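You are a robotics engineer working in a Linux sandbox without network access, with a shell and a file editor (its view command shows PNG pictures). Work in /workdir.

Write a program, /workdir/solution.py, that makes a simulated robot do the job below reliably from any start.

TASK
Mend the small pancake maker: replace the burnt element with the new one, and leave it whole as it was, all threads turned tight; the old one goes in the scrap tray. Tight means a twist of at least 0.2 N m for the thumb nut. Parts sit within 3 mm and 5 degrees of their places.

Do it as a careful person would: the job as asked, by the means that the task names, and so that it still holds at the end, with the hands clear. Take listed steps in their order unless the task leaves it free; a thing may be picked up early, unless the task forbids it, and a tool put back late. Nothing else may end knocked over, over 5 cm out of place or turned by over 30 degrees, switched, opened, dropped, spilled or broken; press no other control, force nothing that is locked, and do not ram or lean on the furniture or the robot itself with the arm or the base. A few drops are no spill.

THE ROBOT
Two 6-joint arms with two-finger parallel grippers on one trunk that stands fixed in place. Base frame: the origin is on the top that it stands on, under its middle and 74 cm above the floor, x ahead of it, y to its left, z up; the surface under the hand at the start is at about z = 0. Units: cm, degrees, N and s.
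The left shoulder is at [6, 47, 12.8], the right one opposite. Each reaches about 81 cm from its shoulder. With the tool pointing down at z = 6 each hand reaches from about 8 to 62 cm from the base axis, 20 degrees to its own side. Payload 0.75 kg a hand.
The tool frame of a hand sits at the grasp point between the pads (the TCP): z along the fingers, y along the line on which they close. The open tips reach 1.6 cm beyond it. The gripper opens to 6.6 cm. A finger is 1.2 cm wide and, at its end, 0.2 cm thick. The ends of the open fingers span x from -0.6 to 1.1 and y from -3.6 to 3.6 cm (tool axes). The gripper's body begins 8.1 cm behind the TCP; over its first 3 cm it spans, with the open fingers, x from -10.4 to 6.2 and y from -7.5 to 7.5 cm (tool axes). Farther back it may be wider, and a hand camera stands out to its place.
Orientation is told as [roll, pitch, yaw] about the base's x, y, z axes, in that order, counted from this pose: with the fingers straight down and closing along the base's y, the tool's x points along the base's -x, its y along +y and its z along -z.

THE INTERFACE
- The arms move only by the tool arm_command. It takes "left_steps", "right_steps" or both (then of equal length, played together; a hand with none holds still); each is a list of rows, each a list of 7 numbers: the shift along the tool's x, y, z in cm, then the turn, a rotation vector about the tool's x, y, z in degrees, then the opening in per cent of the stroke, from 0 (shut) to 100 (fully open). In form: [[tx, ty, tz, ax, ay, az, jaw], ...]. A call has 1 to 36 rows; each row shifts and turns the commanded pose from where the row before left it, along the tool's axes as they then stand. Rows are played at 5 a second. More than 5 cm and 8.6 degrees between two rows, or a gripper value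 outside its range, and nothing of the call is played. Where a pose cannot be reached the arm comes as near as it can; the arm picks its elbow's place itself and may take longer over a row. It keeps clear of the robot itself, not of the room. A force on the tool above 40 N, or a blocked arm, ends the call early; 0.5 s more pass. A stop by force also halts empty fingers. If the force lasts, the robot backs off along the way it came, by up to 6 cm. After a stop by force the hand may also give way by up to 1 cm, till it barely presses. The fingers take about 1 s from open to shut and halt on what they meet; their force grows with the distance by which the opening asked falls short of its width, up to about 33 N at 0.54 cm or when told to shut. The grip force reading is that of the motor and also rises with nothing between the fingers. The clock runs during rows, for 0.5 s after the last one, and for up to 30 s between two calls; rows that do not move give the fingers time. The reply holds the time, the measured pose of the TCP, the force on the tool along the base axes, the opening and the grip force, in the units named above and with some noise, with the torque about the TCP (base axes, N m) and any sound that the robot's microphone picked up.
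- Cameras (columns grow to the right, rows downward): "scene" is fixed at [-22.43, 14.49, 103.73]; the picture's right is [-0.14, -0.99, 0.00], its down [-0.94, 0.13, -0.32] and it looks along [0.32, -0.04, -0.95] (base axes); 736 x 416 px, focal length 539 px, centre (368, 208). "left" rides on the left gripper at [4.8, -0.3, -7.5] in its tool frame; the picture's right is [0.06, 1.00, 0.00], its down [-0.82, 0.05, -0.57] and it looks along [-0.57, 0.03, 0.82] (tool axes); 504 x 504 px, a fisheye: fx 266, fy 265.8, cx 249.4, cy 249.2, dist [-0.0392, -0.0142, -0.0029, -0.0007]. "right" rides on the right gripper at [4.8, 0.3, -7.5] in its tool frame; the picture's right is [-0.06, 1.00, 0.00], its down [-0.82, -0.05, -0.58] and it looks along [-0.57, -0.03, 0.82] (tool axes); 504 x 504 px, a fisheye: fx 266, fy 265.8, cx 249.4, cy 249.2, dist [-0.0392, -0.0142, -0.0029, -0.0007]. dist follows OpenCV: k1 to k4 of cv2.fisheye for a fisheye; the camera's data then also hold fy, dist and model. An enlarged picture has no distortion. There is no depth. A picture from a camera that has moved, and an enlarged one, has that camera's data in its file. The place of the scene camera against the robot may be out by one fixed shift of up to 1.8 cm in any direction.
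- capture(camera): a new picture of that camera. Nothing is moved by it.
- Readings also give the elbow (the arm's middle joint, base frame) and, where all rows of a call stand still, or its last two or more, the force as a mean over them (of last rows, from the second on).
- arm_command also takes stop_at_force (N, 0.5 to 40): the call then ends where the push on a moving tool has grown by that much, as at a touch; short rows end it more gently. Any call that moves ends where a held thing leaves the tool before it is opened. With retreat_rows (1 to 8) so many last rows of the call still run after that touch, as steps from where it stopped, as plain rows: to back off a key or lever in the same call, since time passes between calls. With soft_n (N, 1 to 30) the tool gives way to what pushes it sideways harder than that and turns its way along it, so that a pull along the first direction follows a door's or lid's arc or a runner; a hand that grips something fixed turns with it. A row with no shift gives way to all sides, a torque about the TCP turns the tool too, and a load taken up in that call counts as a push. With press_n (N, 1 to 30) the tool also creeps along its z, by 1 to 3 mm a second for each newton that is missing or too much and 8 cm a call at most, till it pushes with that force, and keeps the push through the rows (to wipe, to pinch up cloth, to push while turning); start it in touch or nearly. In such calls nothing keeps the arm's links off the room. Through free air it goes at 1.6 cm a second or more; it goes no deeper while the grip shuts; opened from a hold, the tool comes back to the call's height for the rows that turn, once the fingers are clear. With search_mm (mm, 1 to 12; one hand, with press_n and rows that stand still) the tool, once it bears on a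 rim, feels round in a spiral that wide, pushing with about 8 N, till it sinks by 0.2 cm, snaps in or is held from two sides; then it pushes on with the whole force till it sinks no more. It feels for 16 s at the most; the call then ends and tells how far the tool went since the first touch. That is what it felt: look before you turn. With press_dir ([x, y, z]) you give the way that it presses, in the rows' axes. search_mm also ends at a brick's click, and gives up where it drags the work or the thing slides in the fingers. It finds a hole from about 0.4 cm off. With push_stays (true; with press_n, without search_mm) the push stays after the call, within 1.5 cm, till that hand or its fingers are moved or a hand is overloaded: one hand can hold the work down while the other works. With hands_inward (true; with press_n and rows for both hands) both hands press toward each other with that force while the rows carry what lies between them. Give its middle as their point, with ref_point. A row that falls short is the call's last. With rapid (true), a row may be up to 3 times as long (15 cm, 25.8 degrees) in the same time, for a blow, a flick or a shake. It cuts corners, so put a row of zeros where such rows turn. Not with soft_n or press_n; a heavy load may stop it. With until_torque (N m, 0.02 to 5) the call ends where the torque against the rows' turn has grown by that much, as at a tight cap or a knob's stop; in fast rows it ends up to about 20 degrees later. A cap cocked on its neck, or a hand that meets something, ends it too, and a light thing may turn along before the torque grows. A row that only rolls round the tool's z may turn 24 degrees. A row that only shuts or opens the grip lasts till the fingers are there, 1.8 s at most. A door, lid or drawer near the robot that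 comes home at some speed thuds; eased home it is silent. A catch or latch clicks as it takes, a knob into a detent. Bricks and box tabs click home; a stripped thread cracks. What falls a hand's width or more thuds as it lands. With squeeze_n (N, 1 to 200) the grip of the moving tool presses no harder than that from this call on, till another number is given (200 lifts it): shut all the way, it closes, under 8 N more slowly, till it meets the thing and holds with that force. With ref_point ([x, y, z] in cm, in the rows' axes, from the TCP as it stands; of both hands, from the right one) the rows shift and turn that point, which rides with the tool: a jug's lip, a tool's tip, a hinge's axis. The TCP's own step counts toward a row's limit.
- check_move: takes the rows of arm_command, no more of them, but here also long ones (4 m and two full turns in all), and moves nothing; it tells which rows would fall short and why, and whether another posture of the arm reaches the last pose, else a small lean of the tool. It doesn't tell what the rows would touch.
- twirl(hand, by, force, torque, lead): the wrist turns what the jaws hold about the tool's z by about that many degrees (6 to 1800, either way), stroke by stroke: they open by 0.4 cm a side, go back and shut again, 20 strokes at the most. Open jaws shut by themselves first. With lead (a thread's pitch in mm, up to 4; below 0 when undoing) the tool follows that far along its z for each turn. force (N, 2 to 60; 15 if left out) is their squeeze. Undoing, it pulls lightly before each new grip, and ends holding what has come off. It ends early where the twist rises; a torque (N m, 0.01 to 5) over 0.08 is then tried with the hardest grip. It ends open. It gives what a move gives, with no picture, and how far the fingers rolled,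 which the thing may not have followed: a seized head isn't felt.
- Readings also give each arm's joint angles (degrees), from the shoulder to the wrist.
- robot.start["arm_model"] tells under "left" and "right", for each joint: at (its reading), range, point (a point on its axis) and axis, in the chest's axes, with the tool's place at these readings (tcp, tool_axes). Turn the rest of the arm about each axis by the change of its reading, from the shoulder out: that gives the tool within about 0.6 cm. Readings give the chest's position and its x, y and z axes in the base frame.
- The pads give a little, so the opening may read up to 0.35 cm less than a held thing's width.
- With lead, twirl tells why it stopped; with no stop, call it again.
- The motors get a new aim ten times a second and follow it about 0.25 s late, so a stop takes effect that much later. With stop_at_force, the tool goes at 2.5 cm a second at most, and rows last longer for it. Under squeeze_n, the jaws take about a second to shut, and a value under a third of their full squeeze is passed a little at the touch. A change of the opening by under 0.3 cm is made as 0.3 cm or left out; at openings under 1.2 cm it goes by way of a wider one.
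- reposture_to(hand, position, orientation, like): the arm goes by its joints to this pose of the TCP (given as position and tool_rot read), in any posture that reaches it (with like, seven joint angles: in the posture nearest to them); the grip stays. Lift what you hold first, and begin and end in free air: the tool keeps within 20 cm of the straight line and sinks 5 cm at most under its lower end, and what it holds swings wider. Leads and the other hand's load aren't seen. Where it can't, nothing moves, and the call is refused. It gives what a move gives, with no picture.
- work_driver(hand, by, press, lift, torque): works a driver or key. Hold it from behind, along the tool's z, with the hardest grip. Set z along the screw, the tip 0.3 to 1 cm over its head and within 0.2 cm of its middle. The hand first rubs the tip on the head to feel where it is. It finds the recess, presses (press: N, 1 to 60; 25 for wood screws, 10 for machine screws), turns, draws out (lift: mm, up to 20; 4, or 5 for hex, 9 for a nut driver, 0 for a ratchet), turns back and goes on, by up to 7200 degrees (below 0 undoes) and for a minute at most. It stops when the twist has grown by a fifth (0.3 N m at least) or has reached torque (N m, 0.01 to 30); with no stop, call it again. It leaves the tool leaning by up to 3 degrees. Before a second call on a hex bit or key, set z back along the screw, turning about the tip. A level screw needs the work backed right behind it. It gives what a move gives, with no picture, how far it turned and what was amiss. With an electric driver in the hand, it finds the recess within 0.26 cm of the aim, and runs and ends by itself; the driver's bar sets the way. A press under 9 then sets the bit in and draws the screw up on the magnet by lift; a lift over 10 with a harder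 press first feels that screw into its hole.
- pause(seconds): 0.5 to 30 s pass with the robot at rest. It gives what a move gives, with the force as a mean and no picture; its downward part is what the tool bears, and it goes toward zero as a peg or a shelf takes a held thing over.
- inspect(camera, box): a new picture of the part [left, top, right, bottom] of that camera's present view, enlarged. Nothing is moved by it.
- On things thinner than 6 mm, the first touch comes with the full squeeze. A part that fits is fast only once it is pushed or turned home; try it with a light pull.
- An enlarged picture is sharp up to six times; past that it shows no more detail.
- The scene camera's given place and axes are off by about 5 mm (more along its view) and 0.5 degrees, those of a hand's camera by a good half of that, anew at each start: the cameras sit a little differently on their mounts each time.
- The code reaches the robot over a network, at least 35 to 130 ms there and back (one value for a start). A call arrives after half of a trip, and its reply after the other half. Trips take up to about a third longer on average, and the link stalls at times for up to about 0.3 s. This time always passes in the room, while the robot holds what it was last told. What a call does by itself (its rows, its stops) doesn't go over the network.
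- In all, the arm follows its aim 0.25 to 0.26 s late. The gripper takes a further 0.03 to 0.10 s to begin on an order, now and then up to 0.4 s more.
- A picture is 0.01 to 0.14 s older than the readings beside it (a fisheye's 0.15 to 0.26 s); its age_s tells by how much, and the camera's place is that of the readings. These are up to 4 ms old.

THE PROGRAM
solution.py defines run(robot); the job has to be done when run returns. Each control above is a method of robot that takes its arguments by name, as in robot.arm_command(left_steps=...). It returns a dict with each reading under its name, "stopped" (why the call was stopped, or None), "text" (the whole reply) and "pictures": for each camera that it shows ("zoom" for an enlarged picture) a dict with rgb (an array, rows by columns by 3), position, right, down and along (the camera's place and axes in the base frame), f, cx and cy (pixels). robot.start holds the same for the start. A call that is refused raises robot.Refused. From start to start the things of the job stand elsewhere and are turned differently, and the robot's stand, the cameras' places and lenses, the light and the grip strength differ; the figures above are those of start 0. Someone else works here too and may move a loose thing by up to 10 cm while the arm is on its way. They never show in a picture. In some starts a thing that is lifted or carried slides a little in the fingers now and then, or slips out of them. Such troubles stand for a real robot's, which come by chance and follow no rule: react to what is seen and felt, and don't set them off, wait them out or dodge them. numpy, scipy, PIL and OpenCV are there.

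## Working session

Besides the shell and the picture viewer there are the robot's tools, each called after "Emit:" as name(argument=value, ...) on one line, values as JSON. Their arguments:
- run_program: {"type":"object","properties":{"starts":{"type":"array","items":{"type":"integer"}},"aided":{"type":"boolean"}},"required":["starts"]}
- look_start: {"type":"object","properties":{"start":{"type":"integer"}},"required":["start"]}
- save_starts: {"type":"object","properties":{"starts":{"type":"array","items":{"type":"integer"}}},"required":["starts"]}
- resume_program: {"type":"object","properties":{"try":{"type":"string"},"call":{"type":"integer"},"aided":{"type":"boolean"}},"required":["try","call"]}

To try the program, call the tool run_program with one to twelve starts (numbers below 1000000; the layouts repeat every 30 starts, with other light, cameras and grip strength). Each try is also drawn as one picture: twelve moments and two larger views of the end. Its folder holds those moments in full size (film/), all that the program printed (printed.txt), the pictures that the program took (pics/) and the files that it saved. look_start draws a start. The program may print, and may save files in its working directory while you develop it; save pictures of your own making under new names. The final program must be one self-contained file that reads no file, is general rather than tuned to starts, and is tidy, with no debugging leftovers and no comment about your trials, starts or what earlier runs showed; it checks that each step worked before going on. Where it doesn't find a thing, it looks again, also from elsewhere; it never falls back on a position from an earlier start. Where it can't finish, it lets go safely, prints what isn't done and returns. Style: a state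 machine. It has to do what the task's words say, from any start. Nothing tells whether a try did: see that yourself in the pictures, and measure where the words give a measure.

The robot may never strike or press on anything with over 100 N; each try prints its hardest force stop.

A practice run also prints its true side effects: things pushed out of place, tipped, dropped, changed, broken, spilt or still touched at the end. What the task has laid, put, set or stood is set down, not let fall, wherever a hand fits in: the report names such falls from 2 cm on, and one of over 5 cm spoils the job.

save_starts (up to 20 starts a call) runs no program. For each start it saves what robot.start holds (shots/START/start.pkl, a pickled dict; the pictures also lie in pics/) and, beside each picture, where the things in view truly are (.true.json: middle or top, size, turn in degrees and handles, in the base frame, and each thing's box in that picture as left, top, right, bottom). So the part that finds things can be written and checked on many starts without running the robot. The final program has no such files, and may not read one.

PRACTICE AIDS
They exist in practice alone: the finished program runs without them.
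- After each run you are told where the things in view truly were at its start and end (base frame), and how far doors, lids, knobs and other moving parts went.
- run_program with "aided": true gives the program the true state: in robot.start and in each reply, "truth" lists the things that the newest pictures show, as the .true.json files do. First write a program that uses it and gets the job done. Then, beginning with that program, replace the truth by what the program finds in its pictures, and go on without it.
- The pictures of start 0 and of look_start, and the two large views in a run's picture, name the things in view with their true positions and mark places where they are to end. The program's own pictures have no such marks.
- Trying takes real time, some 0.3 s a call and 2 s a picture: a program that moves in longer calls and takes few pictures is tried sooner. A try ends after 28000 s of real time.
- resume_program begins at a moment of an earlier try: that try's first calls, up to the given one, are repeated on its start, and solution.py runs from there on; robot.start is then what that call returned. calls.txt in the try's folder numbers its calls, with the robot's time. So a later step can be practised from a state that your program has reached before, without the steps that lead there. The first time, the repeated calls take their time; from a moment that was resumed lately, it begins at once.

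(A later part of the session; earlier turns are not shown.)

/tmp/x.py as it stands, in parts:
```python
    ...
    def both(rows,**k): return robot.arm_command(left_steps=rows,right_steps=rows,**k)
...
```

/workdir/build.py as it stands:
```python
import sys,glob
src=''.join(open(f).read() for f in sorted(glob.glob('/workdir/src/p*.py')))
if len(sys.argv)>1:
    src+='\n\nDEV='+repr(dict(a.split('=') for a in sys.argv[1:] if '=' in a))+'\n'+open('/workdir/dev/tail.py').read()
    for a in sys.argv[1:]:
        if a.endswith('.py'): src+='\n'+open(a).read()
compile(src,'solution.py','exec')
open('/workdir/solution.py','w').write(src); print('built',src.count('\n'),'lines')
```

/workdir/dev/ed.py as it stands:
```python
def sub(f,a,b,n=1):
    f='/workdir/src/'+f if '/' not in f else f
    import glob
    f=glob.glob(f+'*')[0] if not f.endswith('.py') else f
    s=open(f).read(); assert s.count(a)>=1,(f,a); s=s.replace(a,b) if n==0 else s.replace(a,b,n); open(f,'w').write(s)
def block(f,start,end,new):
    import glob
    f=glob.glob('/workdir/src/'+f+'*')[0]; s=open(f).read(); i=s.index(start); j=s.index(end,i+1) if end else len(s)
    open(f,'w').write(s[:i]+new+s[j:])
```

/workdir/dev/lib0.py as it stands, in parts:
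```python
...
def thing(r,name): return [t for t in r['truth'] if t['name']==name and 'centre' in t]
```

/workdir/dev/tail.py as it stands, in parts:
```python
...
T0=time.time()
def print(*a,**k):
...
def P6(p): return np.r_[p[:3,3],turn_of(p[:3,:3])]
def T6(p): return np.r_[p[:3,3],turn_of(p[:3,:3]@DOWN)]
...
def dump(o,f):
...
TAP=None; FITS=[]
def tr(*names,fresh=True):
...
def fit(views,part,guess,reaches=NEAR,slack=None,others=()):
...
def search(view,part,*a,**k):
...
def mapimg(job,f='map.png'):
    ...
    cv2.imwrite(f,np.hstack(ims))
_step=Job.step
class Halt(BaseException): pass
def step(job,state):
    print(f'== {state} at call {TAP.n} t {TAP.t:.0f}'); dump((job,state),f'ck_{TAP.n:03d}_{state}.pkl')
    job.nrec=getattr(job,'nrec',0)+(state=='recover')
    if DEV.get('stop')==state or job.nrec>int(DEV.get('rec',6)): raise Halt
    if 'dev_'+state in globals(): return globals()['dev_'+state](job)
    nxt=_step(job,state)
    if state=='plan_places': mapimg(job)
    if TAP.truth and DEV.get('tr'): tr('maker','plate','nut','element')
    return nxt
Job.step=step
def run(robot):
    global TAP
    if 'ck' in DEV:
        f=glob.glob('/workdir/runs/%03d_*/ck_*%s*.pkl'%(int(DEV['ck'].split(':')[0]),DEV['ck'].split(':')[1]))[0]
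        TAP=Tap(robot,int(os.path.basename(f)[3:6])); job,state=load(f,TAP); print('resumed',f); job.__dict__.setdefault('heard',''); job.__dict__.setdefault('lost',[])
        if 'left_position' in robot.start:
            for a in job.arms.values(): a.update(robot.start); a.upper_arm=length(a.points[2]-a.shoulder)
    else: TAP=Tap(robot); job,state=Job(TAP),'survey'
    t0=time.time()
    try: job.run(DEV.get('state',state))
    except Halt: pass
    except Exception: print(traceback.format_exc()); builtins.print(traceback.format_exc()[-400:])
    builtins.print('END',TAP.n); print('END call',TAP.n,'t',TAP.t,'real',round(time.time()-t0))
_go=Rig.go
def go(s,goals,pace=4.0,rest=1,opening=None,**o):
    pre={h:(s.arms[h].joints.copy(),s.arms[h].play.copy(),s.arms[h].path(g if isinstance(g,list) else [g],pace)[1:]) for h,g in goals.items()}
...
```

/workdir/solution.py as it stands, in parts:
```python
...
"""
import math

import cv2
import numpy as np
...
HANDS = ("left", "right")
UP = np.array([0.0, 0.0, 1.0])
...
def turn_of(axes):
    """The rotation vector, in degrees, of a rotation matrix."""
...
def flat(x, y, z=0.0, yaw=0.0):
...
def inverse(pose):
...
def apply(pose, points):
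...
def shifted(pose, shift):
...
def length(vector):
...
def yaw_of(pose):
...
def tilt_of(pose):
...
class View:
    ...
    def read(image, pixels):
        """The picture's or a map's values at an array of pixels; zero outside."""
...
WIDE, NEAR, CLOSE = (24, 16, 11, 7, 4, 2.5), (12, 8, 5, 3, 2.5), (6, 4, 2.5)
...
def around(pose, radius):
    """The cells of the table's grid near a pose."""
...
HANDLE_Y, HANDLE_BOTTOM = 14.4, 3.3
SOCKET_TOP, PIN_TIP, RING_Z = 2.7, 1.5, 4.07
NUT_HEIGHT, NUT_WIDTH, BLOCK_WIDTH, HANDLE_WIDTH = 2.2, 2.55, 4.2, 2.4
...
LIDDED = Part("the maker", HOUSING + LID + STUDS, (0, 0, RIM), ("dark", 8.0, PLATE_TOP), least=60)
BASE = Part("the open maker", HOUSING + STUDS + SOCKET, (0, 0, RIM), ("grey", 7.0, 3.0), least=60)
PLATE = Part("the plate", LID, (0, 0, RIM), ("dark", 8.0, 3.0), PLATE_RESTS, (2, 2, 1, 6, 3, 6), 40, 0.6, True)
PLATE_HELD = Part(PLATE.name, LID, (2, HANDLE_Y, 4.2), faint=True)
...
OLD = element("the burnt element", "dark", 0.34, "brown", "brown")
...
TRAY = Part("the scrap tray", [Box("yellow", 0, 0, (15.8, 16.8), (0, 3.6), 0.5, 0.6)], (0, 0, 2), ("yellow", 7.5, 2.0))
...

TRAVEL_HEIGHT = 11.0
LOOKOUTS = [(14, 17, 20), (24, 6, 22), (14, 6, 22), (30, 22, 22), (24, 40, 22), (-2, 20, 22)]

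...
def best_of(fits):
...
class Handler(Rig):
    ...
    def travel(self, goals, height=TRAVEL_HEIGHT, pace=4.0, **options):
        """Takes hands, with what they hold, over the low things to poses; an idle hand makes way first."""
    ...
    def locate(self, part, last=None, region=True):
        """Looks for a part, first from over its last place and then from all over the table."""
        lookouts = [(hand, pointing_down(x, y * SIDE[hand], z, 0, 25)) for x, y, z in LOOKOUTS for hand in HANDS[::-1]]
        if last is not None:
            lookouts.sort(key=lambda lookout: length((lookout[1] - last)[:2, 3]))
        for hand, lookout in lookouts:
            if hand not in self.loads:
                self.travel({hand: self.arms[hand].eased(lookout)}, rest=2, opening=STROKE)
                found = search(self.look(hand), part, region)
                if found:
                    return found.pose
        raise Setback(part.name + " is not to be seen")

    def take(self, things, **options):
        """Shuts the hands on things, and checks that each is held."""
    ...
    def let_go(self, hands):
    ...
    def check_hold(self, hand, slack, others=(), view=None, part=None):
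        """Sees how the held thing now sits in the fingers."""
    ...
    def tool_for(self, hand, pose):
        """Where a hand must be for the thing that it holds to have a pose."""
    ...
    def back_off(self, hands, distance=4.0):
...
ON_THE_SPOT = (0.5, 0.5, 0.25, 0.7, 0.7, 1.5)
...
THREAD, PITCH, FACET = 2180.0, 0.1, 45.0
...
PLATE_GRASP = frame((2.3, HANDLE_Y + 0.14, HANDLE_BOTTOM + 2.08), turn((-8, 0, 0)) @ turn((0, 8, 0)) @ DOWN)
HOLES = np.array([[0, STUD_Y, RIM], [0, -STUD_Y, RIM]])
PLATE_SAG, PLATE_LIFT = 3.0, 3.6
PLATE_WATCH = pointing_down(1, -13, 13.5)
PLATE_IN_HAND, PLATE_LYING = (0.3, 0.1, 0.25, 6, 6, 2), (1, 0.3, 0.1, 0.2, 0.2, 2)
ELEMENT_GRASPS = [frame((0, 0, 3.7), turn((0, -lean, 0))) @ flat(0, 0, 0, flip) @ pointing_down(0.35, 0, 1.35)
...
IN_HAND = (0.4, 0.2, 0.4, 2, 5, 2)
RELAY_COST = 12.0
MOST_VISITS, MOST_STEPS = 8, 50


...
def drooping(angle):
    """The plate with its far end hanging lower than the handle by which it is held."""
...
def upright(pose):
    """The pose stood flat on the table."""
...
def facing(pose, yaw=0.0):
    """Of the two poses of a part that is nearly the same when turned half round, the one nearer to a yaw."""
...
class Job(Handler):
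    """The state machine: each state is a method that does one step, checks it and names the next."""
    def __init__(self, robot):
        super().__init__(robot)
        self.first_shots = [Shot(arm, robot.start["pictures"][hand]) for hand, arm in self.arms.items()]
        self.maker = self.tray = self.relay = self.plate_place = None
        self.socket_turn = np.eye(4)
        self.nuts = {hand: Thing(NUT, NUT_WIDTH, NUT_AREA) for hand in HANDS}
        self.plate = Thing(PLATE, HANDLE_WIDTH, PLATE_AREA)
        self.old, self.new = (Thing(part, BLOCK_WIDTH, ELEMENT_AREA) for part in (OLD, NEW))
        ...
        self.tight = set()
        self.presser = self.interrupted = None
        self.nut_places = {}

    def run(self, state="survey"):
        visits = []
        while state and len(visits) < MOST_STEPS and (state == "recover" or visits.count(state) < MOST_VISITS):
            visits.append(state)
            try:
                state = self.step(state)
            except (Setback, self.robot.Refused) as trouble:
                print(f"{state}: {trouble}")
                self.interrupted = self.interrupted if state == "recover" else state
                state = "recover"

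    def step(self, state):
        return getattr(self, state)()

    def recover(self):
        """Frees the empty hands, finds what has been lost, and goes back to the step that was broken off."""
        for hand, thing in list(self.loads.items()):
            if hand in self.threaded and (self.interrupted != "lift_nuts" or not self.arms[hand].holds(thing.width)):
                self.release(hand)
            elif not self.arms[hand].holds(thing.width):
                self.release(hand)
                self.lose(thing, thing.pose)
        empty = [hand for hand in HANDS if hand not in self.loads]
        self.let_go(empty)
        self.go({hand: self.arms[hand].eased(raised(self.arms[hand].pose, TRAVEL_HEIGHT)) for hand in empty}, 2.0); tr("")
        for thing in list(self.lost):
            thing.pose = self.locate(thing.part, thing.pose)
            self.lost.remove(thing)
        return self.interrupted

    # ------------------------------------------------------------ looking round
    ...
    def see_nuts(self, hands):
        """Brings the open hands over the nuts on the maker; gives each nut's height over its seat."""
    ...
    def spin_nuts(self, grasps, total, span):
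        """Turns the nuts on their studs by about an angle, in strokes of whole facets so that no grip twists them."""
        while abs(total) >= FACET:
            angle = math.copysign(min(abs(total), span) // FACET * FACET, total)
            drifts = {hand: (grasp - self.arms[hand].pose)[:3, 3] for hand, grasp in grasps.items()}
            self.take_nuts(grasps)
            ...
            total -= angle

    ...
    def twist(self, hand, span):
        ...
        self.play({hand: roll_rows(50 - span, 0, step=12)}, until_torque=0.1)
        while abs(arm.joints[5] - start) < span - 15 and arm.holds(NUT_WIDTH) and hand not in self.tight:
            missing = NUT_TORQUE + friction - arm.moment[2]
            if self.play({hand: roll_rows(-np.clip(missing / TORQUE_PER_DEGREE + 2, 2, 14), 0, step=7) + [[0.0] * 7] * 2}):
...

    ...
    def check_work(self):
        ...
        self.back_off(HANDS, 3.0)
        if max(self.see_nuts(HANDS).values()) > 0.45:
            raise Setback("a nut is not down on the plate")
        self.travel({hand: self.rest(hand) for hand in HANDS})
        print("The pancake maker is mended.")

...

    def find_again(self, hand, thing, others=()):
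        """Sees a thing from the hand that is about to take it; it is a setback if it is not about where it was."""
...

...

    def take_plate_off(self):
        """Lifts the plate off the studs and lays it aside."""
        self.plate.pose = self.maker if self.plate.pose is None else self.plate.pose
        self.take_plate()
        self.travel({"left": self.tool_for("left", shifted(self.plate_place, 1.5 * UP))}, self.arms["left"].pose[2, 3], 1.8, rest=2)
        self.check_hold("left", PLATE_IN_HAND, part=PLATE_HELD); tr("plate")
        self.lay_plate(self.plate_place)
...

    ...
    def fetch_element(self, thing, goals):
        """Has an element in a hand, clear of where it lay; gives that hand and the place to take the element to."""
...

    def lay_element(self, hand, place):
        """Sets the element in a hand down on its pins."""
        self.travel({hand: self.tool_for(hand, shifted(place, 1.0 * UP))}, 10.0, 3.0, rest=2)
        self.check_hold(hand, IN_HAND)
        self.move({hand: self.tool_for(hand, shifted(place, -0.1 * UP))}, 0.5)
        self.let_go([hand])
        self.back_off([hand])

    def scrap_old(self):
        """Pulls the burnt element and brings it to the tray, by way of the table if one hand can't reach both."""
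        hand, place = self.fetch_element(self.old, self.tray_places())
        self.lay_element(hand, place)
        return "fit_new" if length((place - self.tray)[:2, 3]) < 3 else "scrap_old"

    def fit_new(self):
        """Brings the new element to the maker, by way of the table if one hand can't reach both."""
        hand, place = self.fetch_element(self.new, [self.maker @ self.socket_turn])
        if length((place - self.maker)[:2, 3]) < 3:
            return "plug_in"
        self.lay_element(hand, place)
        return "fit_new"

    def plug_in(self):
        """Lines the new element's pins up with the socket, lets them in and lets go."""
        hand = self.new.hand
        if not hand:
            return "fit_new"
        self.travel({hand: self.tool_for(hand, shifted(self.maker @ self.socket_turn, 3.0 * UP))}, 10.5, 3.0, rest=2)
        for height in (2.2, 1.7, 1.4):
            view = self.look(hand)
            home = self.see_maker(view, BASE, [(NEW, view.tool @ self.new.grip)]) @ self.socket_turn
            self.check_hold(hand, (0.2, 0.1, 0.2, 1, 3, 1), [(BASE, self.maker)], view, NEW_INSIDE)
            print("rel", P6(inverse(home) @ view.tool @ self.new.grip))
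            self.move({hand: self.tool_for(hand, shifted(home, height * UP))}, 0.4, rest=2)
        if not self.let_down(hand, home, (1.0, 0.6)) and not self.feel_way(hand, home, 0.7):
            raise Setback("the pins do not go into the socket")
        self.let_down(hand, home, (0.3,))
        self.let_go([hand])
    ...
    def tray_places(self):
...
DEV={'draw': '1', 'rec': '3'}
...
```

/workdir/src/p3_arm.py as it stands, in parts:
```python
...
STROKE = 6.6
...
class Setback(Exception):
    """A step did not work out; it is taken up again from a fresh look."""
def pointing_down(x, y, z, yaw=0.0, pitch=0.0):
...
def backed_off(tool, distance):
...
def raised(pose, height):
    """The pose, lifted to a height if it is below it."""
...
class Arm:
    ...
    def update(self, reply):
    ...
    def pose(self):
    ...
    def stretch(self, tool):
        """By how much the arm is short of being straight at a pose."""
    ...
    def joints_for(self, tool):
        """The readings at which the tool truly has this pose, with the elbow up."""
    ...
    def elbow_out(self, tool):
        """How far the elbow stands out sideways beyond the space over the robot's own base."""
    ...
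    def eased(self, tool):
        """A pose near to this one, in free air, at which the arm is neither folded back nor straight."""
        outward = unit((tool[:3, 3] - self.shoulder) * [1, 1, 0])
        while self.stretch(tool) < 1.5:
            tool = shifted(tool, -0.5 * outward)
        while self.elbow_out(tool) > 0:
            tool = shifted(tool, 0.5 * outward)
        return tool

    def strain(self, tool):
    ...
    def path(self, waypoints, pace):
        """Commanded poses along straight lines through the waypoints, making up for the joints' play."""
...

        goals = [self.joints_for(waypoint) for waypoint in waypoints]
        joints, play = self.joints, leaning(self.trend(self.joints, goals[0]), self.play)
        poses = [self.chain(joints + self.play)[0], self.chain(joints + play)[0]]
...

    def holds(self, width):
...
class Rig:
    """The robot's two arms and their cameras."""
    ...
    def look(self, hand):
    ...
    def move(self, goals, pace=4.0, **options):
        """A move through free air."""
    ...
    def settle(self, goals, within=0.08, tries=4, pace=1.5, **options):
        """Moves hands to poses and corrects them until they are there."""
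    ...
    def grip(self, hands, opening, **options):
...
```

```bash
cd /workdir; cp -r src src_0540; cat > /tmp/e.py <<'EOF'
import sys,re,glob; sys.path.insert(0,'/workdir/dev')
from ed import *
# strip debugging
for f in glob.glob('/workdir/src/p[56]*.py'):
    s=open(f).read()
    s=re.sub(r'; (tr|show)\([^()]*\)','',s)
    s=re.sub(r'\n +(show\(self, hand\)|print\("(plans|plate place|nut place|rel|down|nudged|rolled|twist|proud|grip|over seat|nut heights)".*)(?=\n)','',s)
    open(f,'w').write(s)
sub('p3','''        while self.stretch(tool) < 1.5:
            tool = shifted(tool, -0.5 * outward)
        while self.elbow_out(tool) > 0:
            tool = shifted(tool, 0.5 * outward)
        return tool
''','''        for step, amiss in ((-0.5, lambda: self.stretch(tool) < 1.5), (0.5, lambda: self.elbow_out(tool) > 0)):
            for _ in range(50):
                if not amiss():
                    break
                tool = shifted(tool, step * outward)
        return tool
''')
sub('p3','''        goals = [self.joints_for(waypoint) for waypoint in waypoints]
''','''        if min(map(self.stretch, waypoints)) < 0.1:
            raise Setback(f"a place is out of the {self.hand} hand's reach")
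        goals = [self.joints_for(waypoint) for waypoint in waypoints]
''')
sub('p2','("grey", 7.0, 3.0), least=60)','("grey", 7.0, 3.0), least=40)')
sub('p5','''        if last is not None:
            lookouts.sort(key=lambda lookout: length((lookout[1] - last)[:2, 3]))
''','''        if last is not None:
            lookouts.sort(key=lambda lookout: length((lookout[1] - last)[:2, 3]))
            region = region & around(last, STRAY)
''')
sub('p5','TRAVEL_HEIGHT = 11.0\n','TRAVEL_HEIGHT, STRAY = 11.0, 25.0\n')
sub('p5','"""Looks for a part, first from over its last place and then from all over the table."""','"""Looks for a part from over the table; near its last place, if it has one."""')
sub('p6','PLATE_SAG, PLATE_LIFT = 3.0, 3.6\n','PLATE_SAG, PLATE_LIFT = 3.0, 3.6\nFAR_GRASP, HANDLE_LENGTH = pointing_down(0, -HANDLE_Y, 5.1, 90), 4.4\n')
sub('p6','MOST_VISITS, MOST_STEPS = 8, 50\n','''MOST_VISITS, MOST_STEPS = 9, 50
STAGES = {"taking the nuts off": ("survey", "plan_places", "undo_nuts", "lift_nuts", "park_nuts"),
          "taking the plate off": ("take_plate_off",),
          "putting the burnt element in the scrap tray": ("scrap_old",),
          "fitting the new element": ("fit_new", "plug_in", "press_home"),
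          "putting the plate on": ("put_plate_on",),
          "screwing the nuts on tight": ("set_nuts_on", "tighten_nuts", "check_work")}
TAKEN_UP_AT = {"undo_nuts": "plan_places", "take_plate_off": "plan_places", "plug_in": "fit_new", "check_work": "tighten_nuts"}
''')
sub('p6','''        self.maker = self.tray = self.relay = self.plate_place = None
        self.socket_turn = np.eye(4)
''','''        self.maker = self.tray = self.plate_place = None
''')
sub('p6',' @ self.socket_turn','',0)
block('p6','    def run(self, state="survey"):','    def recover(self):','''    def run(self, state="survey"):
        troubles, visits = (Setback, ValueError, self.robot.Refused), []
        while state and len(visits) < MOST_STEPS and (state == "recover" or visits.count(state) < MOST_VISITS):
            visits.append(state)
            self.current = self.current if state == "recover" else state
            try:
                state = getattr(self, state)()
            except troubles as trouble:
                print(f"{state}: {trouble}")
                state = "recover"
        if state:
            reached = [self.current in states for states in STAGES.values()].index(True)
            print("Not done: " + ", ".join(list(STAGES)[reached:]) + ".")
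            for hand in HANDS:
                with suppress(*troubles):
                    self.put_down_and_withdraw(hand)

    def put_down_and_withdraw(self, hand):
        """Lowers what a hand holds till it bears, lets go and takes the hand clear."""
        arm = self.arms[hand]
        if hand in self.loads:
            self.go({hand: shifted(arm.pose, (2.2 - arm.pose[2, 3]) * UP)}, 0.4, stop_at_force=10)
        self.let_go([hand])
        self.go({hand: arm.eased(raised(arm.pose, 16.0))}, 2.0)

''')
sub('p0','import math\n','import math\nfrom contextlib import suppress\n')
sub('p6','self.presser = self.interrupted = None','self.presser = self.current = None')
sub('p6','(self.interrupted != "lift_nuts"','(self.current != "lift_nuts"')
sub('p6','        return self.interrupted\n','        return TAKEN_UP_AT.get(self.current, self.current)\n')
sub('p6','''        while abs(total) >= FACET:
            angle = math.copysign(min(abs(total), span) // FACET * FACET, total)
''','''        while abs(total) >= FACET:
            angle = math.copysign(max(1, min(abs(total), span) // FACET) * FACET, total)
''')
sub('p6','''        while abs(arm.joints[5] - start) < span - 15 and arm.holds(NUT_WIDTH) and hand not in self.tight:
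''','''        for _ in range(20):
            if abs(arm.joints[5] - start) > span - 15 or not arm.holds(NUT_WIDTH) or hand in self.tight:
                break
''')
sub('p6','''        if max(self.see_nuts(HANDS).values()) > 0.45:
''','''        if max(self.see_nuts(HANDS).values()) > 0.45:
            self.tight.clear()
''')
block('p6','    def find_again(','    def take_plate_off(','''    def spot(self, hand, thing, others=()):
        """Sees where a thing now lies; gives the view, or None if it had to be looked for from elsewhere."""
        view, last = self.look(hand), thing.pose
        found = fit([view], thing.part, last, NEAR, others=others)
        if not found.good or found.share < 0.72:
            found = best_of([found, fit([view], thing.part, last, WIDE, others=others), search(view, thing.part, around(last, 14))])
        thing.pose = found.pose if found else self.locate(thing.part, last)
        if thing is self.plate:
            thing.pose = facing(thing.pose, yaw_of(last))
        return view if found else None

    def find_again(self, hand, thing, others=()):
        """Sees a thing from the hand that is about to take it; it is a setback if it is not about where it was."""
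        last = thing.pose
        view = self.spot(hand, thing, others)
        change = inverse(last) @ thing.pose
        if not view or length(apply(change, thing.part.middle) - thing.part.middle) > 2.0 or length(turn_of(change[:3, :3])) > 15:
            raise Setback(thing.part.name + " is not where it was")
        return view

    def lift_plate(self):
        """Takes the plate deep by its handle with the left hand; the right one helps at the far end to draw it off the studs."""
        arm, plate, under = self.arms["left"], self.plate, [(BASE, self.maker)]
        helpers = ["right"] if length((plate.pose - self.maker)[:2, 3]) < 3 else []
        hovers = {"left": backed_off(plate.pose @ PLATE_GRASP, 5.8)}
        hovers.update({hand: backed_off(plate.pose @ FAR_GRASP, 5.0) for hand in helpers})
        self.travel(hovers, rest=2, opening=STROKE)
        last = plate.pose
        try:
            view = self.find_again("left", plate, under)
        finally:
            if helpers and tilt_of(plate.pose) < 3 and abs(plate.pose[2, 3]) < 0.5:
                self.maker = facing(upright(plate.pose), yaw_of(last))
        for level in (0.0, -HANDLE_BOTTOM):
            if tilt_of(plate.pose) < 5 and abs(plate.pose[2, 3] - level) < 1.2:
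                plate.pose = fit([view], PLATE, shifted(upright(plate.pose), level * UP), NEAR, PLATE_LYING, under).pose
        far = {hand: (best_of([fit([self.look(hand)], PLATE, plate.pose, NEAR, ON_THE_SPOT, under)]) or plate).pose @ FAR_GRASP
               for hand in helpers}
        grasp = raised(plate.pose @ PLATE_GRASP, 1.9)
        beside = shifted(grasp, plate.pose[:3, 0])
        self.move({hand: [backed_off(pose, 2.4), pose] for hand, pose in far.items()}, 1.0)
        self.settle({"left": shifted(beside, 3.2 * UP)}, 0.15, opening=HANDLE_WIDTH + 1.2)
        self.move({"left": shifted(beside, 0.35 * UP)}, 1.0)
        self.move({"left": [shifted(grasp, 0.35 * UP), grasp]}, 0.3, rest=2)
        self.take({"left": plate}, squeeze_n=200)
        self.check_hold("left", PLATE_LYING, under)
        self.grip(helpers, 0)
        if not all(self.arms[hand].holds(HANDLE_LENGTH) for hand in helpers):
            self.let_go(HANDS)
            raise Setback("the fingers did not close on the plate's far handle")
        lying = arm.pose @ plate.grip
        plate.grip = plate.grip @ drooping(PLATE_SAG)
        for height, pace in ((0.6, 0.2), (3.3, 0.4)):
            lifts = {hand: shifted(pose, height * UP) for hand, pose in far.items()}
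            self.move({"left": self.tool_for("left", shifted(lying, height * UP)), **lifts}, pace, rest=2)
        self.let_go(helpers)
        self.back_off(helpers)

    def take_plate(self):
        """Has the plate level in the left hand, high enough to be carried."""
        if not self.plate.hand:
            self.lift_plate()
        for _ in range(3):
            self.check_hold("left", PLATE_IN_HAND, [(BASE, self.maker)], part=PLATE_HELD)
            held = self.arms["left"].pose @ self.plate.grip
            level = flat(*apply(held, PLATE.middle)[:2], max(held[2, 3], PLATE_LIFT), yaw_of(held))
            self.move({"left": self.tool_for("left", level)}, 0.8, rest=2)
            if tilt_of(held) < 2.0:
                break

''')
block('p6','    def lay_element(','    def fit_new(','''    def lay_element(self, hand, place):
        """Sets the element in a hand down on its pins."""
        self.travel({hand: self.tool_for(hand, shifted(place, 1.0 * UP))}, 10.0, 3.0, rest=2)
        self.check_hold(hand, IN_HAND)
        self.move({hand: self.tool_for(hand, shifted(place, -0.1 * UP))}, 0.5)
        self.let_go([hand])
        self.back_off([hand], 5.0)

    def in_tray(self, element):
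        ring = apply(inverse(self.tray) @ element, (0, 0, RING_Z))
        return np.abs(ring[:2]).max() < 3.2 and ring[2] < 3.8

    def see_tray(self, hand):
        """Sees, from over the tray, whether it is still there."""
        view = self.look(hand)
        others = [(OLD, view.tool @ self.old.grip)]
        found = fit([view], TRAY, self.tray, NEAR, others=others)
        if not found.good:
            found = search(view, TRAY, around(self.tray, 14))
        last, self.tray = self.tray, upright(found.pose if found else self.locate(TRAY, self.tray))
        if length((self.tray - last)[:2, 3]) > 2.0:
            raise Setback("the scrap tray has moved")

    def scrap_old(self):
        """Pulls the burnt element and brings it to the tray, by way of the table if one hand can't reach both."""
        if not self.old.hand and self.in_tray(self.old.pose):
            return "fit_new"
        hand, place = self.fetch_element(self.old, self.tray_places())
        if self.in_tray(place):
            self.travel({hand: self.arms[hand].eased(raised(self.tool_for(hand, place), 12.0))}, 10.0, 3.0, rest=2)
            self.see_tray(hand)
        self.lay_element(hand, place)
        if self.in_tray(place):
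            self.spot(hand, self.old)
        return "scrap_old"

''')
sub('p6','''        self.take_plate()
        self.travel({"left": self.tool_for("left", shifted(self.plate_place''','''        self.take_plate()
        self.old.pose = self.maker
        self.travel({"left": self.tool_for("left", shifted(self.plate_place''')
EOF
python3 /tmp/e.py; grep -nE "print|tr\(|show\(|P6|T6" src/*.py; grep -n "def play" -A14 src/p3_arm.py | head -5
python3 - <<'EOF'
s=open('/workdir/dev/tail.py').read()
a=s.index('_step=Job.step'); b=s.index('def run(robot):')
s=s[:a]+'''class Halt(BaseException): pass
def _wrap(state):
    f=getattr(Job,state)
    def g(job):
        print(f'== {state} at call {TAP.n} t {TAP.t:.0f} real {time.time()-T0:.0f}'); dump((job,state),f'ck_{TAP.n:03d}_{state}.pkl')
        job.nrec=getattr(job,'nrec',0)+(state=='recover')
        if state=='recover' and TAP.truth: tr('maker','plate','nut','element','tray')
        if DEV.get('stop')==state or job.nrec>int(DEV.get('rec',6)): raise Halt
        nxt=f(job)
        if state=='plan_places': mapimg(job); print('plate place',P6(job.plate_place),[P6(p)[:2] for p in job.nut_places.values()])
        return nxt
    setattr(Job,state,g)
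for _s in ['recover']+[x for v in STAGES.values() for x in v]: _wrap(_s)
def _after(cls,name,h):
    f=getattr(cls,name)
    def g(s,*a,**k):
        r=f(s,*a,**k); h(s,r,*a); return r
    setattr(cls,name,g)
_after(Job,'plan_move',lambda s,r,*a: print('plan',r[0],T6(r[1]),P6(r[2])))
_after(Job,'watch_plate',lambda s,r,*a: print('holes',r.ravel()))
_after(Job,'see_nuts',lambda s,r,*a: print('nut heights',np.array(list(r.values())),np.array(list(s.threaded.values()))))
_after(Job,'twist',lambda s,r,h,*a: print('twist',h,round(r),s.arms[h].moment[2],s.tight))
_after(Job,'let_down',lambda s,r,h,pl,hs: print('down',hs,r,P6(inverse(pl)@s.arms[h].pose@s.loads[h].grip),s.arms[h].force))
_after(Job,'lift_plate',lambda s,r: TAP.truth and tr('plate','maker'))
_after(Rig,'nudge',lambda s,r,sh: print('nudged',*[f'{h[0]} {T6(s.arms[h].pose)[:3]} Fz {s.arms[h].force[2]}' for h in sh]))
'''+s[b:]
s=s.replace("    t0=time.time()\n    try: job.run","    t0=time.time()\n    import threading; w=threading.Timer(float(DEV.get('real',1600))+100,lambda: os._exit(3)); w.daemon=True; w.start()\n    try: job.run")
s=s[:s.index('_go=Rig.go')]
open('/workdir/dev/tail.py','w').write(s)
EOF
python3 build.py; python3 -m pyflakes solution.py 2>&1 | head; python3 build.py rec=4 real=1300
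```

```text
src/p3_arm.py:194:        reply = getattr(self.robot, control)(**arguments)
src/p6_job.py:87:                state = getattr(self, state)()
src/p6_job.py:89:                print(f"{state}: {trouble}")
src/p6_job.py:93:            print("Not done: " + ", ".join(list(STAGES)[reached:]) + ".")
src/p6_job.py:418:        print("The pancake maker is mended.")
206:    def play(self, rows, **options):
207-        """Plays rows of any number for one hand or both; gives the reason if they were stopped."""
208-        count, stopped = max(map(len, rows.values()), default=0), None
209-        rows = {hand: own + [[0.0] * 6 + own[-1][6:]] * (count - len(own)) for hand, own in rows.items()}
210-        for first in range(0, count, 36):
built 1693 lines
python3.13: No module named pyflakes
built 1822 lines
```

Emit:
run_program(starts=[100,101,102,104], aided=true)

```text
start 100: the program ran to its end; ended at 493 s after 271 calls; force stops 0; side effects: none; picture: runs/048_start100/film.png
truly, at the start (base frame, cm): well plate middle [27.0, 11.0, 4.2], turned -90.0 degrees; new element middle [11.5, -19.5, 1.3], turned -117.0 degrees; thumb nut middle [27.0, 21.4, 6.0], turned -90.0 degrees; thumb nut middle [27.0, 0.6, 6.0], turned -90.0 degrees; scrap tray top [37.0, -16.5, 0.4], turned -90.0 degrees; leaflet middle [51.9, 21.9, 13.3], turned -83.0 degrees; small pancake maker middle [26.8, 11.0, 2.9], turned -90.0 degrees; scrap tray middle [37.0, -16.5, 1.8], turned -90.0 degrees; card insert middle [18.1, -15.7, 1.4], turned -85.0 degrees
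truly, at the end (base frame, cm): well plate middle [26.6, 11.1, 4.2], turned -92.0 degrees; thumb nut middle [27.0, 21.5, 6.0], turned -16.0 degrees; thumb nut middle [26.2, 0.8, 6.0], turned -45.0 degrees; burnt element middle [37.5, -16.3, 1.9], turned 90.0 degrees; scrap tray top [37.0, -16.5, 0.4], turned -90.0 degrees; card insert middle [18.1, -15.7, 1.4], turned -85.0 degrees; small pancake maker middle [26.4, 11.2, 2.9], turned -92.0 degrees; scrap tray middle [37.0, -16.5, 1.8], turned -90.0 degrees; leaflet middle [51.9, 21.9, 13.3], turned -83.0 degrees
END 271

start 101: the program ran to its end; ended at 202 s after 117 calls; force stops 0; side effects: pm burnt is still touched; picture: runs/048_start101/film.png
truly, at the start (base frame, cm): well plate middle [17.0, 11.0, 4.2], turned -90.0 degrees; new element middle [4.9, -22.9, 1.3], turned -23.0 degrees; thumb nut middle [17.0, 21.4, 6.0], turned -90.0 degrees; thumb nut middle [17.0, 0.6, 6.0], turned -90.0 degrees; scrap tray top [27.0, -16.5, 0.4], turned -90.0 degrees; leaflet middle [44.9, 24.8, 13.3], turned -92.0 degrees; scrap tray middle [27.0, -16.5, 1.8], turned -90.0 degrees; small pancake maker middle [16.8, 11.0, 2.9], turned -90.0 degrees; card insert middle [9.5, -14.5, 1.4], turned -85.0 degrees
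truly, at the end (base frame, cm): well plate middle [3.2, 25.3, 0.9], turned -150.0 degrees; new element middle [4.9, -22.9, 1.3], turned -23.0 degrees; thumb nut middle [22.5, 22.5, 1.1], turned -23.0 degrees; thumb nut middle [23.3, -0.7, 1.1], turned -26.0 degrees; burnt element middle [-0.7, 9.1, 8.1], turned -81.0 degrees; scrap tray top [27.0, -16.5, 0.4], turned -90.0 degrees; scrap tray middle [27.0, -16.5, 1.8], turned -90.0 degrees; small pancake maker middle [16.6, 11.0, 2.9], turned -89.0 degrees; card insert middle [9.5, -14.5, 1.4], turned -85.0 degrees
END 117

start 102: the program ran to its end; ended at 438 s after 256 calls; force stops 0; side effects: pm housing was pushed out of place; pm plate is still touched; picture: runs/048_start102/film.png
truly, at the start (base frame, cm): well plate middle [32.0, 6.0, 4.2], turned -90.0 degrees; new element middle [15.2, -21.9, 1.5], turned 172.0 degrees; thumb nut middle [32.0, 16.4, 6.0], turned -90.0 degrees; thumb nut middle [32.0, -4.4, 6.0], turned -90.0 degrees; scrap tray top [42.0, -21.5, 0.4], turned -90.0 degrees; card insert middle [14.8, -12.8, 1.4], turned -94.0 degrees; small pancake maker middle [31.8, 6.0, 2.9], turned -90.0 degrees; scrap tray middle [42.0, -21.5, 1.8], turned -90.0 degrees; leaflet middle [55.2, 21.1, 13.3], turned -89.0 degrees
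truly, at the end (base frame, cm): well plate middle [33.5, -1.8, 7.1], turned -101.0 degrees; new element middle [32.4, -7.2, 3.1], turned -104.0 degrees; thumb nut middle [35.8, 30.2, 1.1], turned 21.0 degrees; thumb nut middle [23.6, -10.9, 1.1], turned -46.0 degrees; burnt element middle [42.6, -23.1, 1.9], turned 96.0 degrees; scrap tray top [42.1, -23.3, 0.4], turned -83.0 degrees; leaflet middle [55.2, 21.1, 13.3], turned -89.0 degrees; card insert middle [14.8, -12.8, 1.4], turned -94.0 degrees; small pancake maker middle [32.4, -7.1, 2.9], turned -105.0 degrees; scrap tray middle [42.1, -23.3, 1.8], turned -83.0 degrees
END 256

start 104: the program ran to its end; ended at 491 s after 267 calls; force stops 0; side effects: none; picture: runs/048_start104/film.png
truly, at the start (base frame, cm): well plate middle [27.0, 11.0, 4.2], turned -90.0 degrees; new element middle [12.3, -22.8, 1.6], turned -134.0 degrees; thumb nut middle [27.0, 21.4, 6.0], turned -90.0 degrees; thumb nut middle [27.0, 0.6, 6.0], turned -90.0 degrees; scrap tray top [37.0, -16.5, 0.4], turned -90.0 degrees; scrap tray middle [37.0, -16.5, 1.8], turned -90.0 degrees; small pancake maker middle [26.8, 11.0, 2.9], turned -90.0 degrees; card insert middle [18.1, -15.1, 1.4], turned -118.0 degrees; leaflet middle [50.1, 23.8, 13.3], turned -84.0 degrees
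truly, at the end (base frame, cm): well plate middle [26.5, 10.9, 4.2], turned -91.0 degrees; thumb nut middle [26.7, 21.3, 6.0], turned -6.0 degrees; thumb nut middle [26.5, 0.5, 6.0], turned -52.0 degrees; burnt element middle [36.6, -16.8, 1.9], turned -90.0 degrees; scrap tray top [37.0, -16.5, 0.4], turned -90.0 degrees; card insert middle [18.1, -15.1, 1.4], turned -118.0 degrees; small pancake maker middle [26.4, 10.9, 2.9], turned -91.0 degrees; scrap tray middle [37.0, -16.5, 1.8], turned -90.0 degrees; leaflet middle [50.1, 23.8, 13.3], turned -84.0 degrees
END 267
```

```bash
cd /workdir; for s in 100 104; do echo "# $s"; cat runs/048_start$s/printed.txt; grep -E "^==|twist|TRAY|BAD|: [a-z]+ [a-z]+ [a-z]+ " runs/048_start$s/log.txt | cut -c1-150; done; echo; echo "# 101"; sed -n '/== scrap_old/,$p' runs/048_start101/log.txt | grep -v TRUE | cut -c1-250 | head -30
```

```text
# 100
END 271
== survey at call 0 t 0 real 0
   (16) fit MAKER: [27.12  9.53 -0.46  1.49  0.73  1.61] mid [27.18  9.42  4.01] share 1.00 n 24 BAD
   (16) fit MAKER: [26.88 11.02 -0.13  0.4   0.03  0.57] mid [26.88 10.99  4.35] share 0.96 n 22 BAD
   (16) search TRAY: [ 37.03 -16.68  -0.08  -0.27   0.11 179.91] mid [ 37.03 -16.67   1.92] share 0.84 n 92
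   (16) search TRAY: [ 38.18 -16.23   0.28  -0.35   0.27   0.1 ] mid [ 38.19 -16.22   2.28] share 0.74 n 42
   (16) search TRAY: [  37.35  -16.47    0.02    0.26   -0.47 -179.54] mid [ 37.35 -16.46   2.02] share 1.00 n 124
== plan_places at call 16 t 15 real 52
== undo_nuts at call 16 t 15 real 58
== lift_nuts at call 49 t 117 real 161
== park_nuts at call 53 t 120 real 169
== undo_nuts at call 57 t 127 real 177
== take_plate_off at call 57 t 127 real 177
== scrap_old at call 84 t 167 real 226
== scrap_old at call 100 t 194 real 258
   (115) fit TRAY: [  37.13  -16.21    0.23    0.58   -0.25 -179.68] mid [ 37.12 -16.2    2.23] share 1.00 n 52
== scrap_old at call 121 t 232 real 302
== fit_new at call 121 t 232 real 302
== fit_new at call 136 t 256 real 327
== plug_in at call 148 t 278 real 351
   [158 299.8] arm_command 2 {'press_n': 8, 'search_mm': 3, 'press_dir': [0.1873673268334543, 0.03092426083008205, 0.9818030224680495]} l:[26.82, 11.3
       ["left joints allow a turn about the tool's z of: [240.0, -100.0]", 'the left tool went since the first touch: [-0.34, 0.13, -0.99]', 'stopped 
== press_home at call 161 t 304 real 380
== put_plate_on at call 172 t 319 real 394
== set_nuts_on at call 204 t 359 real 451
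== tighten_nuts at call 225 t 387 real 493
   [256 470.3] arm_command 14 {'until_torque': 0.1} l:[26.78, 21.49, 7.71] F[0.6, -0.1, 0.1] M[-0.13, 0.22, -0.18] o2.48 stopped in row 10 (left hand)
twist left 158 0.5 {'left'}
   [263 480.2] arm_command 14 {'until_torque': 0.1} r:[26.63, 0.35, 7.07] F[-0.7, -1.9, -0.2] M[0.02, -0.2, -0.16] o2.3 stopped in row 8 (right hand):
twist right 96 0.38 {'left', 'right'}
== check_work at call 266 t 484 real 617
# 104
END 267
== survey at call 0 t 0 real 0
   (16) fit MAKER: [28.25 10.57 -0.33  1.09 -0.28  1.31] mid [28.23 10.48  4.15] share 1.00 n 22 BAD
   (16) fit MAKER: [26.78 10.86 -0.32  1.07  0.25  0.2 ] mid [26.8  10.78  4.16] share 1.05 n 22 BAD
   (16) search TRAY: [ 36.44 -17.25  -0.01   0.03   0.41 179.34] mid [ 36.44 -17.24   1.99] share 0.84 n 92
   (16) search TRAY: [ 37.25 -16.85   0.19  -0.09   0.43 178.6 ] mid [ 37.25 -16.84   2.19] share 0.74 n 42
   (16) search TRAY: [ 36.56 -16.98   0.11  -0.01   0.19  -0.84] mid [ 36.57 -16.98   2.11] share 0.97 n 117
== plan_places at call 16 t 16 real 57
== undo_nuts at call 16 t 16 real 61
== lift_nuts at call 49 t 121 real 170
== park_nuts at call 53 t 124 real 178
== undo_nuts at call 57 t 131 real 186
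== take_plate_off at call 57 t 131 real 186
== scrap_old at call 82 t 172 real 233
== scrap_old at call 99 t 198 real 263
   (115) fit TRAY: [ 36.56 -16.81   0.15  -0.16   0.12  -0.91] mid [ 36.57 -16.81   2.15] share 1.00 n 42
== scrap_old at call 121 t 232 real 302
== fit_new at call 121 t 232 real 302
== fit_new at call 137 t 257 real 329
== plug_in at call 149 t 276 real 350
   [159 297.6] arm_command 2 {'press_n': 8, 'search_mm': 3, 'press_dir': [0.2034153654585905, 0.024598723589106794, 0.9787834754904351]} l:[27.29, 10.
       ["left joints allow a turn about the tool's z of: [250.0, -100.0]", 'the left tool went since the first touch: [-0.29, 0.09, -0.96]', 'stopped 
== press_home at call 162 t 302 real 378
== put_plate_on at call 173 t 318 real 392
== set_nuts_on at call 204 t 358 real 450
== tighten_nuts at call 223 t 385 real 490
   [254 471.0] arm_command 14 {'until_torque': 0.1} l:[27.18, 21.53, 7.36] F[-0.5, 1.4, -0.3] M[-0.11, 0.05, -0.1] o2.4 stopped in row 11 (left hand):
twist left 145 0.4 {'left'}
   [259 478.8] arm_command 14 {'until_torque': 0.1} r:[26.35, 1.3, 7.36] F[-0.2, 0.4, 3.4] M[0.0, -0.1, -0.23] o2.3 stopped in row 9 (right hand): the
twist right 102 0.44 {'right', 'left'}
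== check_work at call 262 t 483 real 613

# 101
== scrap_old at call 85 t 166 real 233
plan left [ -0.6    0.     4.96 -17.25  -0.   179.17] [-12.95  -0.95  -1.36  -8.64  20.85  44.43]
   (87) fit OLD: [16.88 10.53 -0.19 -0.19  0.47 -0.14] mid [16.91 10.54  3.41] share 0.93 n 247
   (90) fit OLD: [16.88 10.53 -0.17 -0.18  0.09 -0.13] mid [16.88 10.54  3.43] share 0.88 n 452
   [94 182.8] arm_command 9 {} l:[16.67, 11.5, 7.59] F[0.0, -1.3, -2.1] M[-0.08, -0.01, -0.04] o4.1  ['heard: pop']
   (95) fit OLD: [16.75 10.39  2.67 -0.34 -0.12 -0.09] mid [16.74 10.41  6.27] share 0.96 n 183
   [96 185.6] arm_command 18 {} l:[0.1, 9.87, 9.98] F[0.9, 3.5, -1.4] M[0.1, -0.06, -0.02] o4.1  ["left hand out of reach, approached as far as the arm can: row 9 (row 9: the arm would meet the robot's body; s"]
scrap_old: a move was stopped: out of reach
== recover at call 96 t 186 real 256
== scrap_old at call 99 t 188 real 260
plan left [  -0.74   -0.      4.97   16.47    0.72 -179.04] [-12.95  -0.95  -1.36  -8.64  20.85  44.43]
   (100) fit OLD: [-0.47  8.8   5.02 -3.08  3.06  8.04] mid [-0.29  9.    8.61] share 0.79 n 159
   [101 190.0] arm_command 12 {} l:[0.04, 9.79, 9.99] F[1.3, 2.0, -0.9] M[0.08, -0.03, -0.03] o4.1  ["left hand out of reach, approached as far as the arm can: row 3 (row 3: the arm would meet the robot's body; s"]
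scrap_old: a move was stopped: out of reach
== recover at call 101 t 190 real 264
== scrap_old at call 104 t 192 real 267
plan left [  -0.74   -0.      4.97   16.55    0.76 -179.03] [-12.95  -0.95  -1.36  -8.64  20.85  44.43]
   (105) fit OLD: [-0.5   8.73  5.05 -3.16  3.11  8.04] mid [-0.32  8.94  8.64] share 0.80 n 160
   [106 194.0] arm_command 12 {} l:[0.04, 9.71, 10.01] F[0.1, 1.8, -0.6] M[0.07, -0.05, 0.0] o4.1  ["left hand out of reach, approached as far as the arm can: row 3 (row 3: the arm would meet the robot's body; s"]
scrap_old: a move was stopped: out of reach
== recover at call 106 t 194 real 271
== scrap_old at call 109 t 196 real 275
plan left [  -0.74   -0.      4.97   16.55    0.74 -179.04] [-12.95  -0.95  -1.36  -8.64  20.85  44.43]
   (110) fit OLD: [-0.52  8.67  5.06 -3.25  3.14  8.02] mid [-0.34  8.89  8.65] share 0.79 n 159
   [111 197.9] arm_command 12 {} l:[0.0, 9.69, 10.0] F[1.1, 1.6, 0.1] M[0.01, -0.02, -0.06] o4.1  ["left hand out of reach, approached as far as the arm can: row 3 (row 3: the arm would meet the robot's body; s"]
scrap_old: a move was stopped: out of reach
== recover at call 111 t 198 real 279
== scrap_old at call 114 t 200 real 282
plan left [  -0.74   -0.      4.97   16.55    0.77 -179.04] [-12.95  -0.95  -1.36  -8.64  20.85  44.43]
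   (115) fit OLD: [-0.54  8.65  5.06 -3.27  3.16  8.11] mid [-0.35  8.87  8.65] share 0.79 n 158
```

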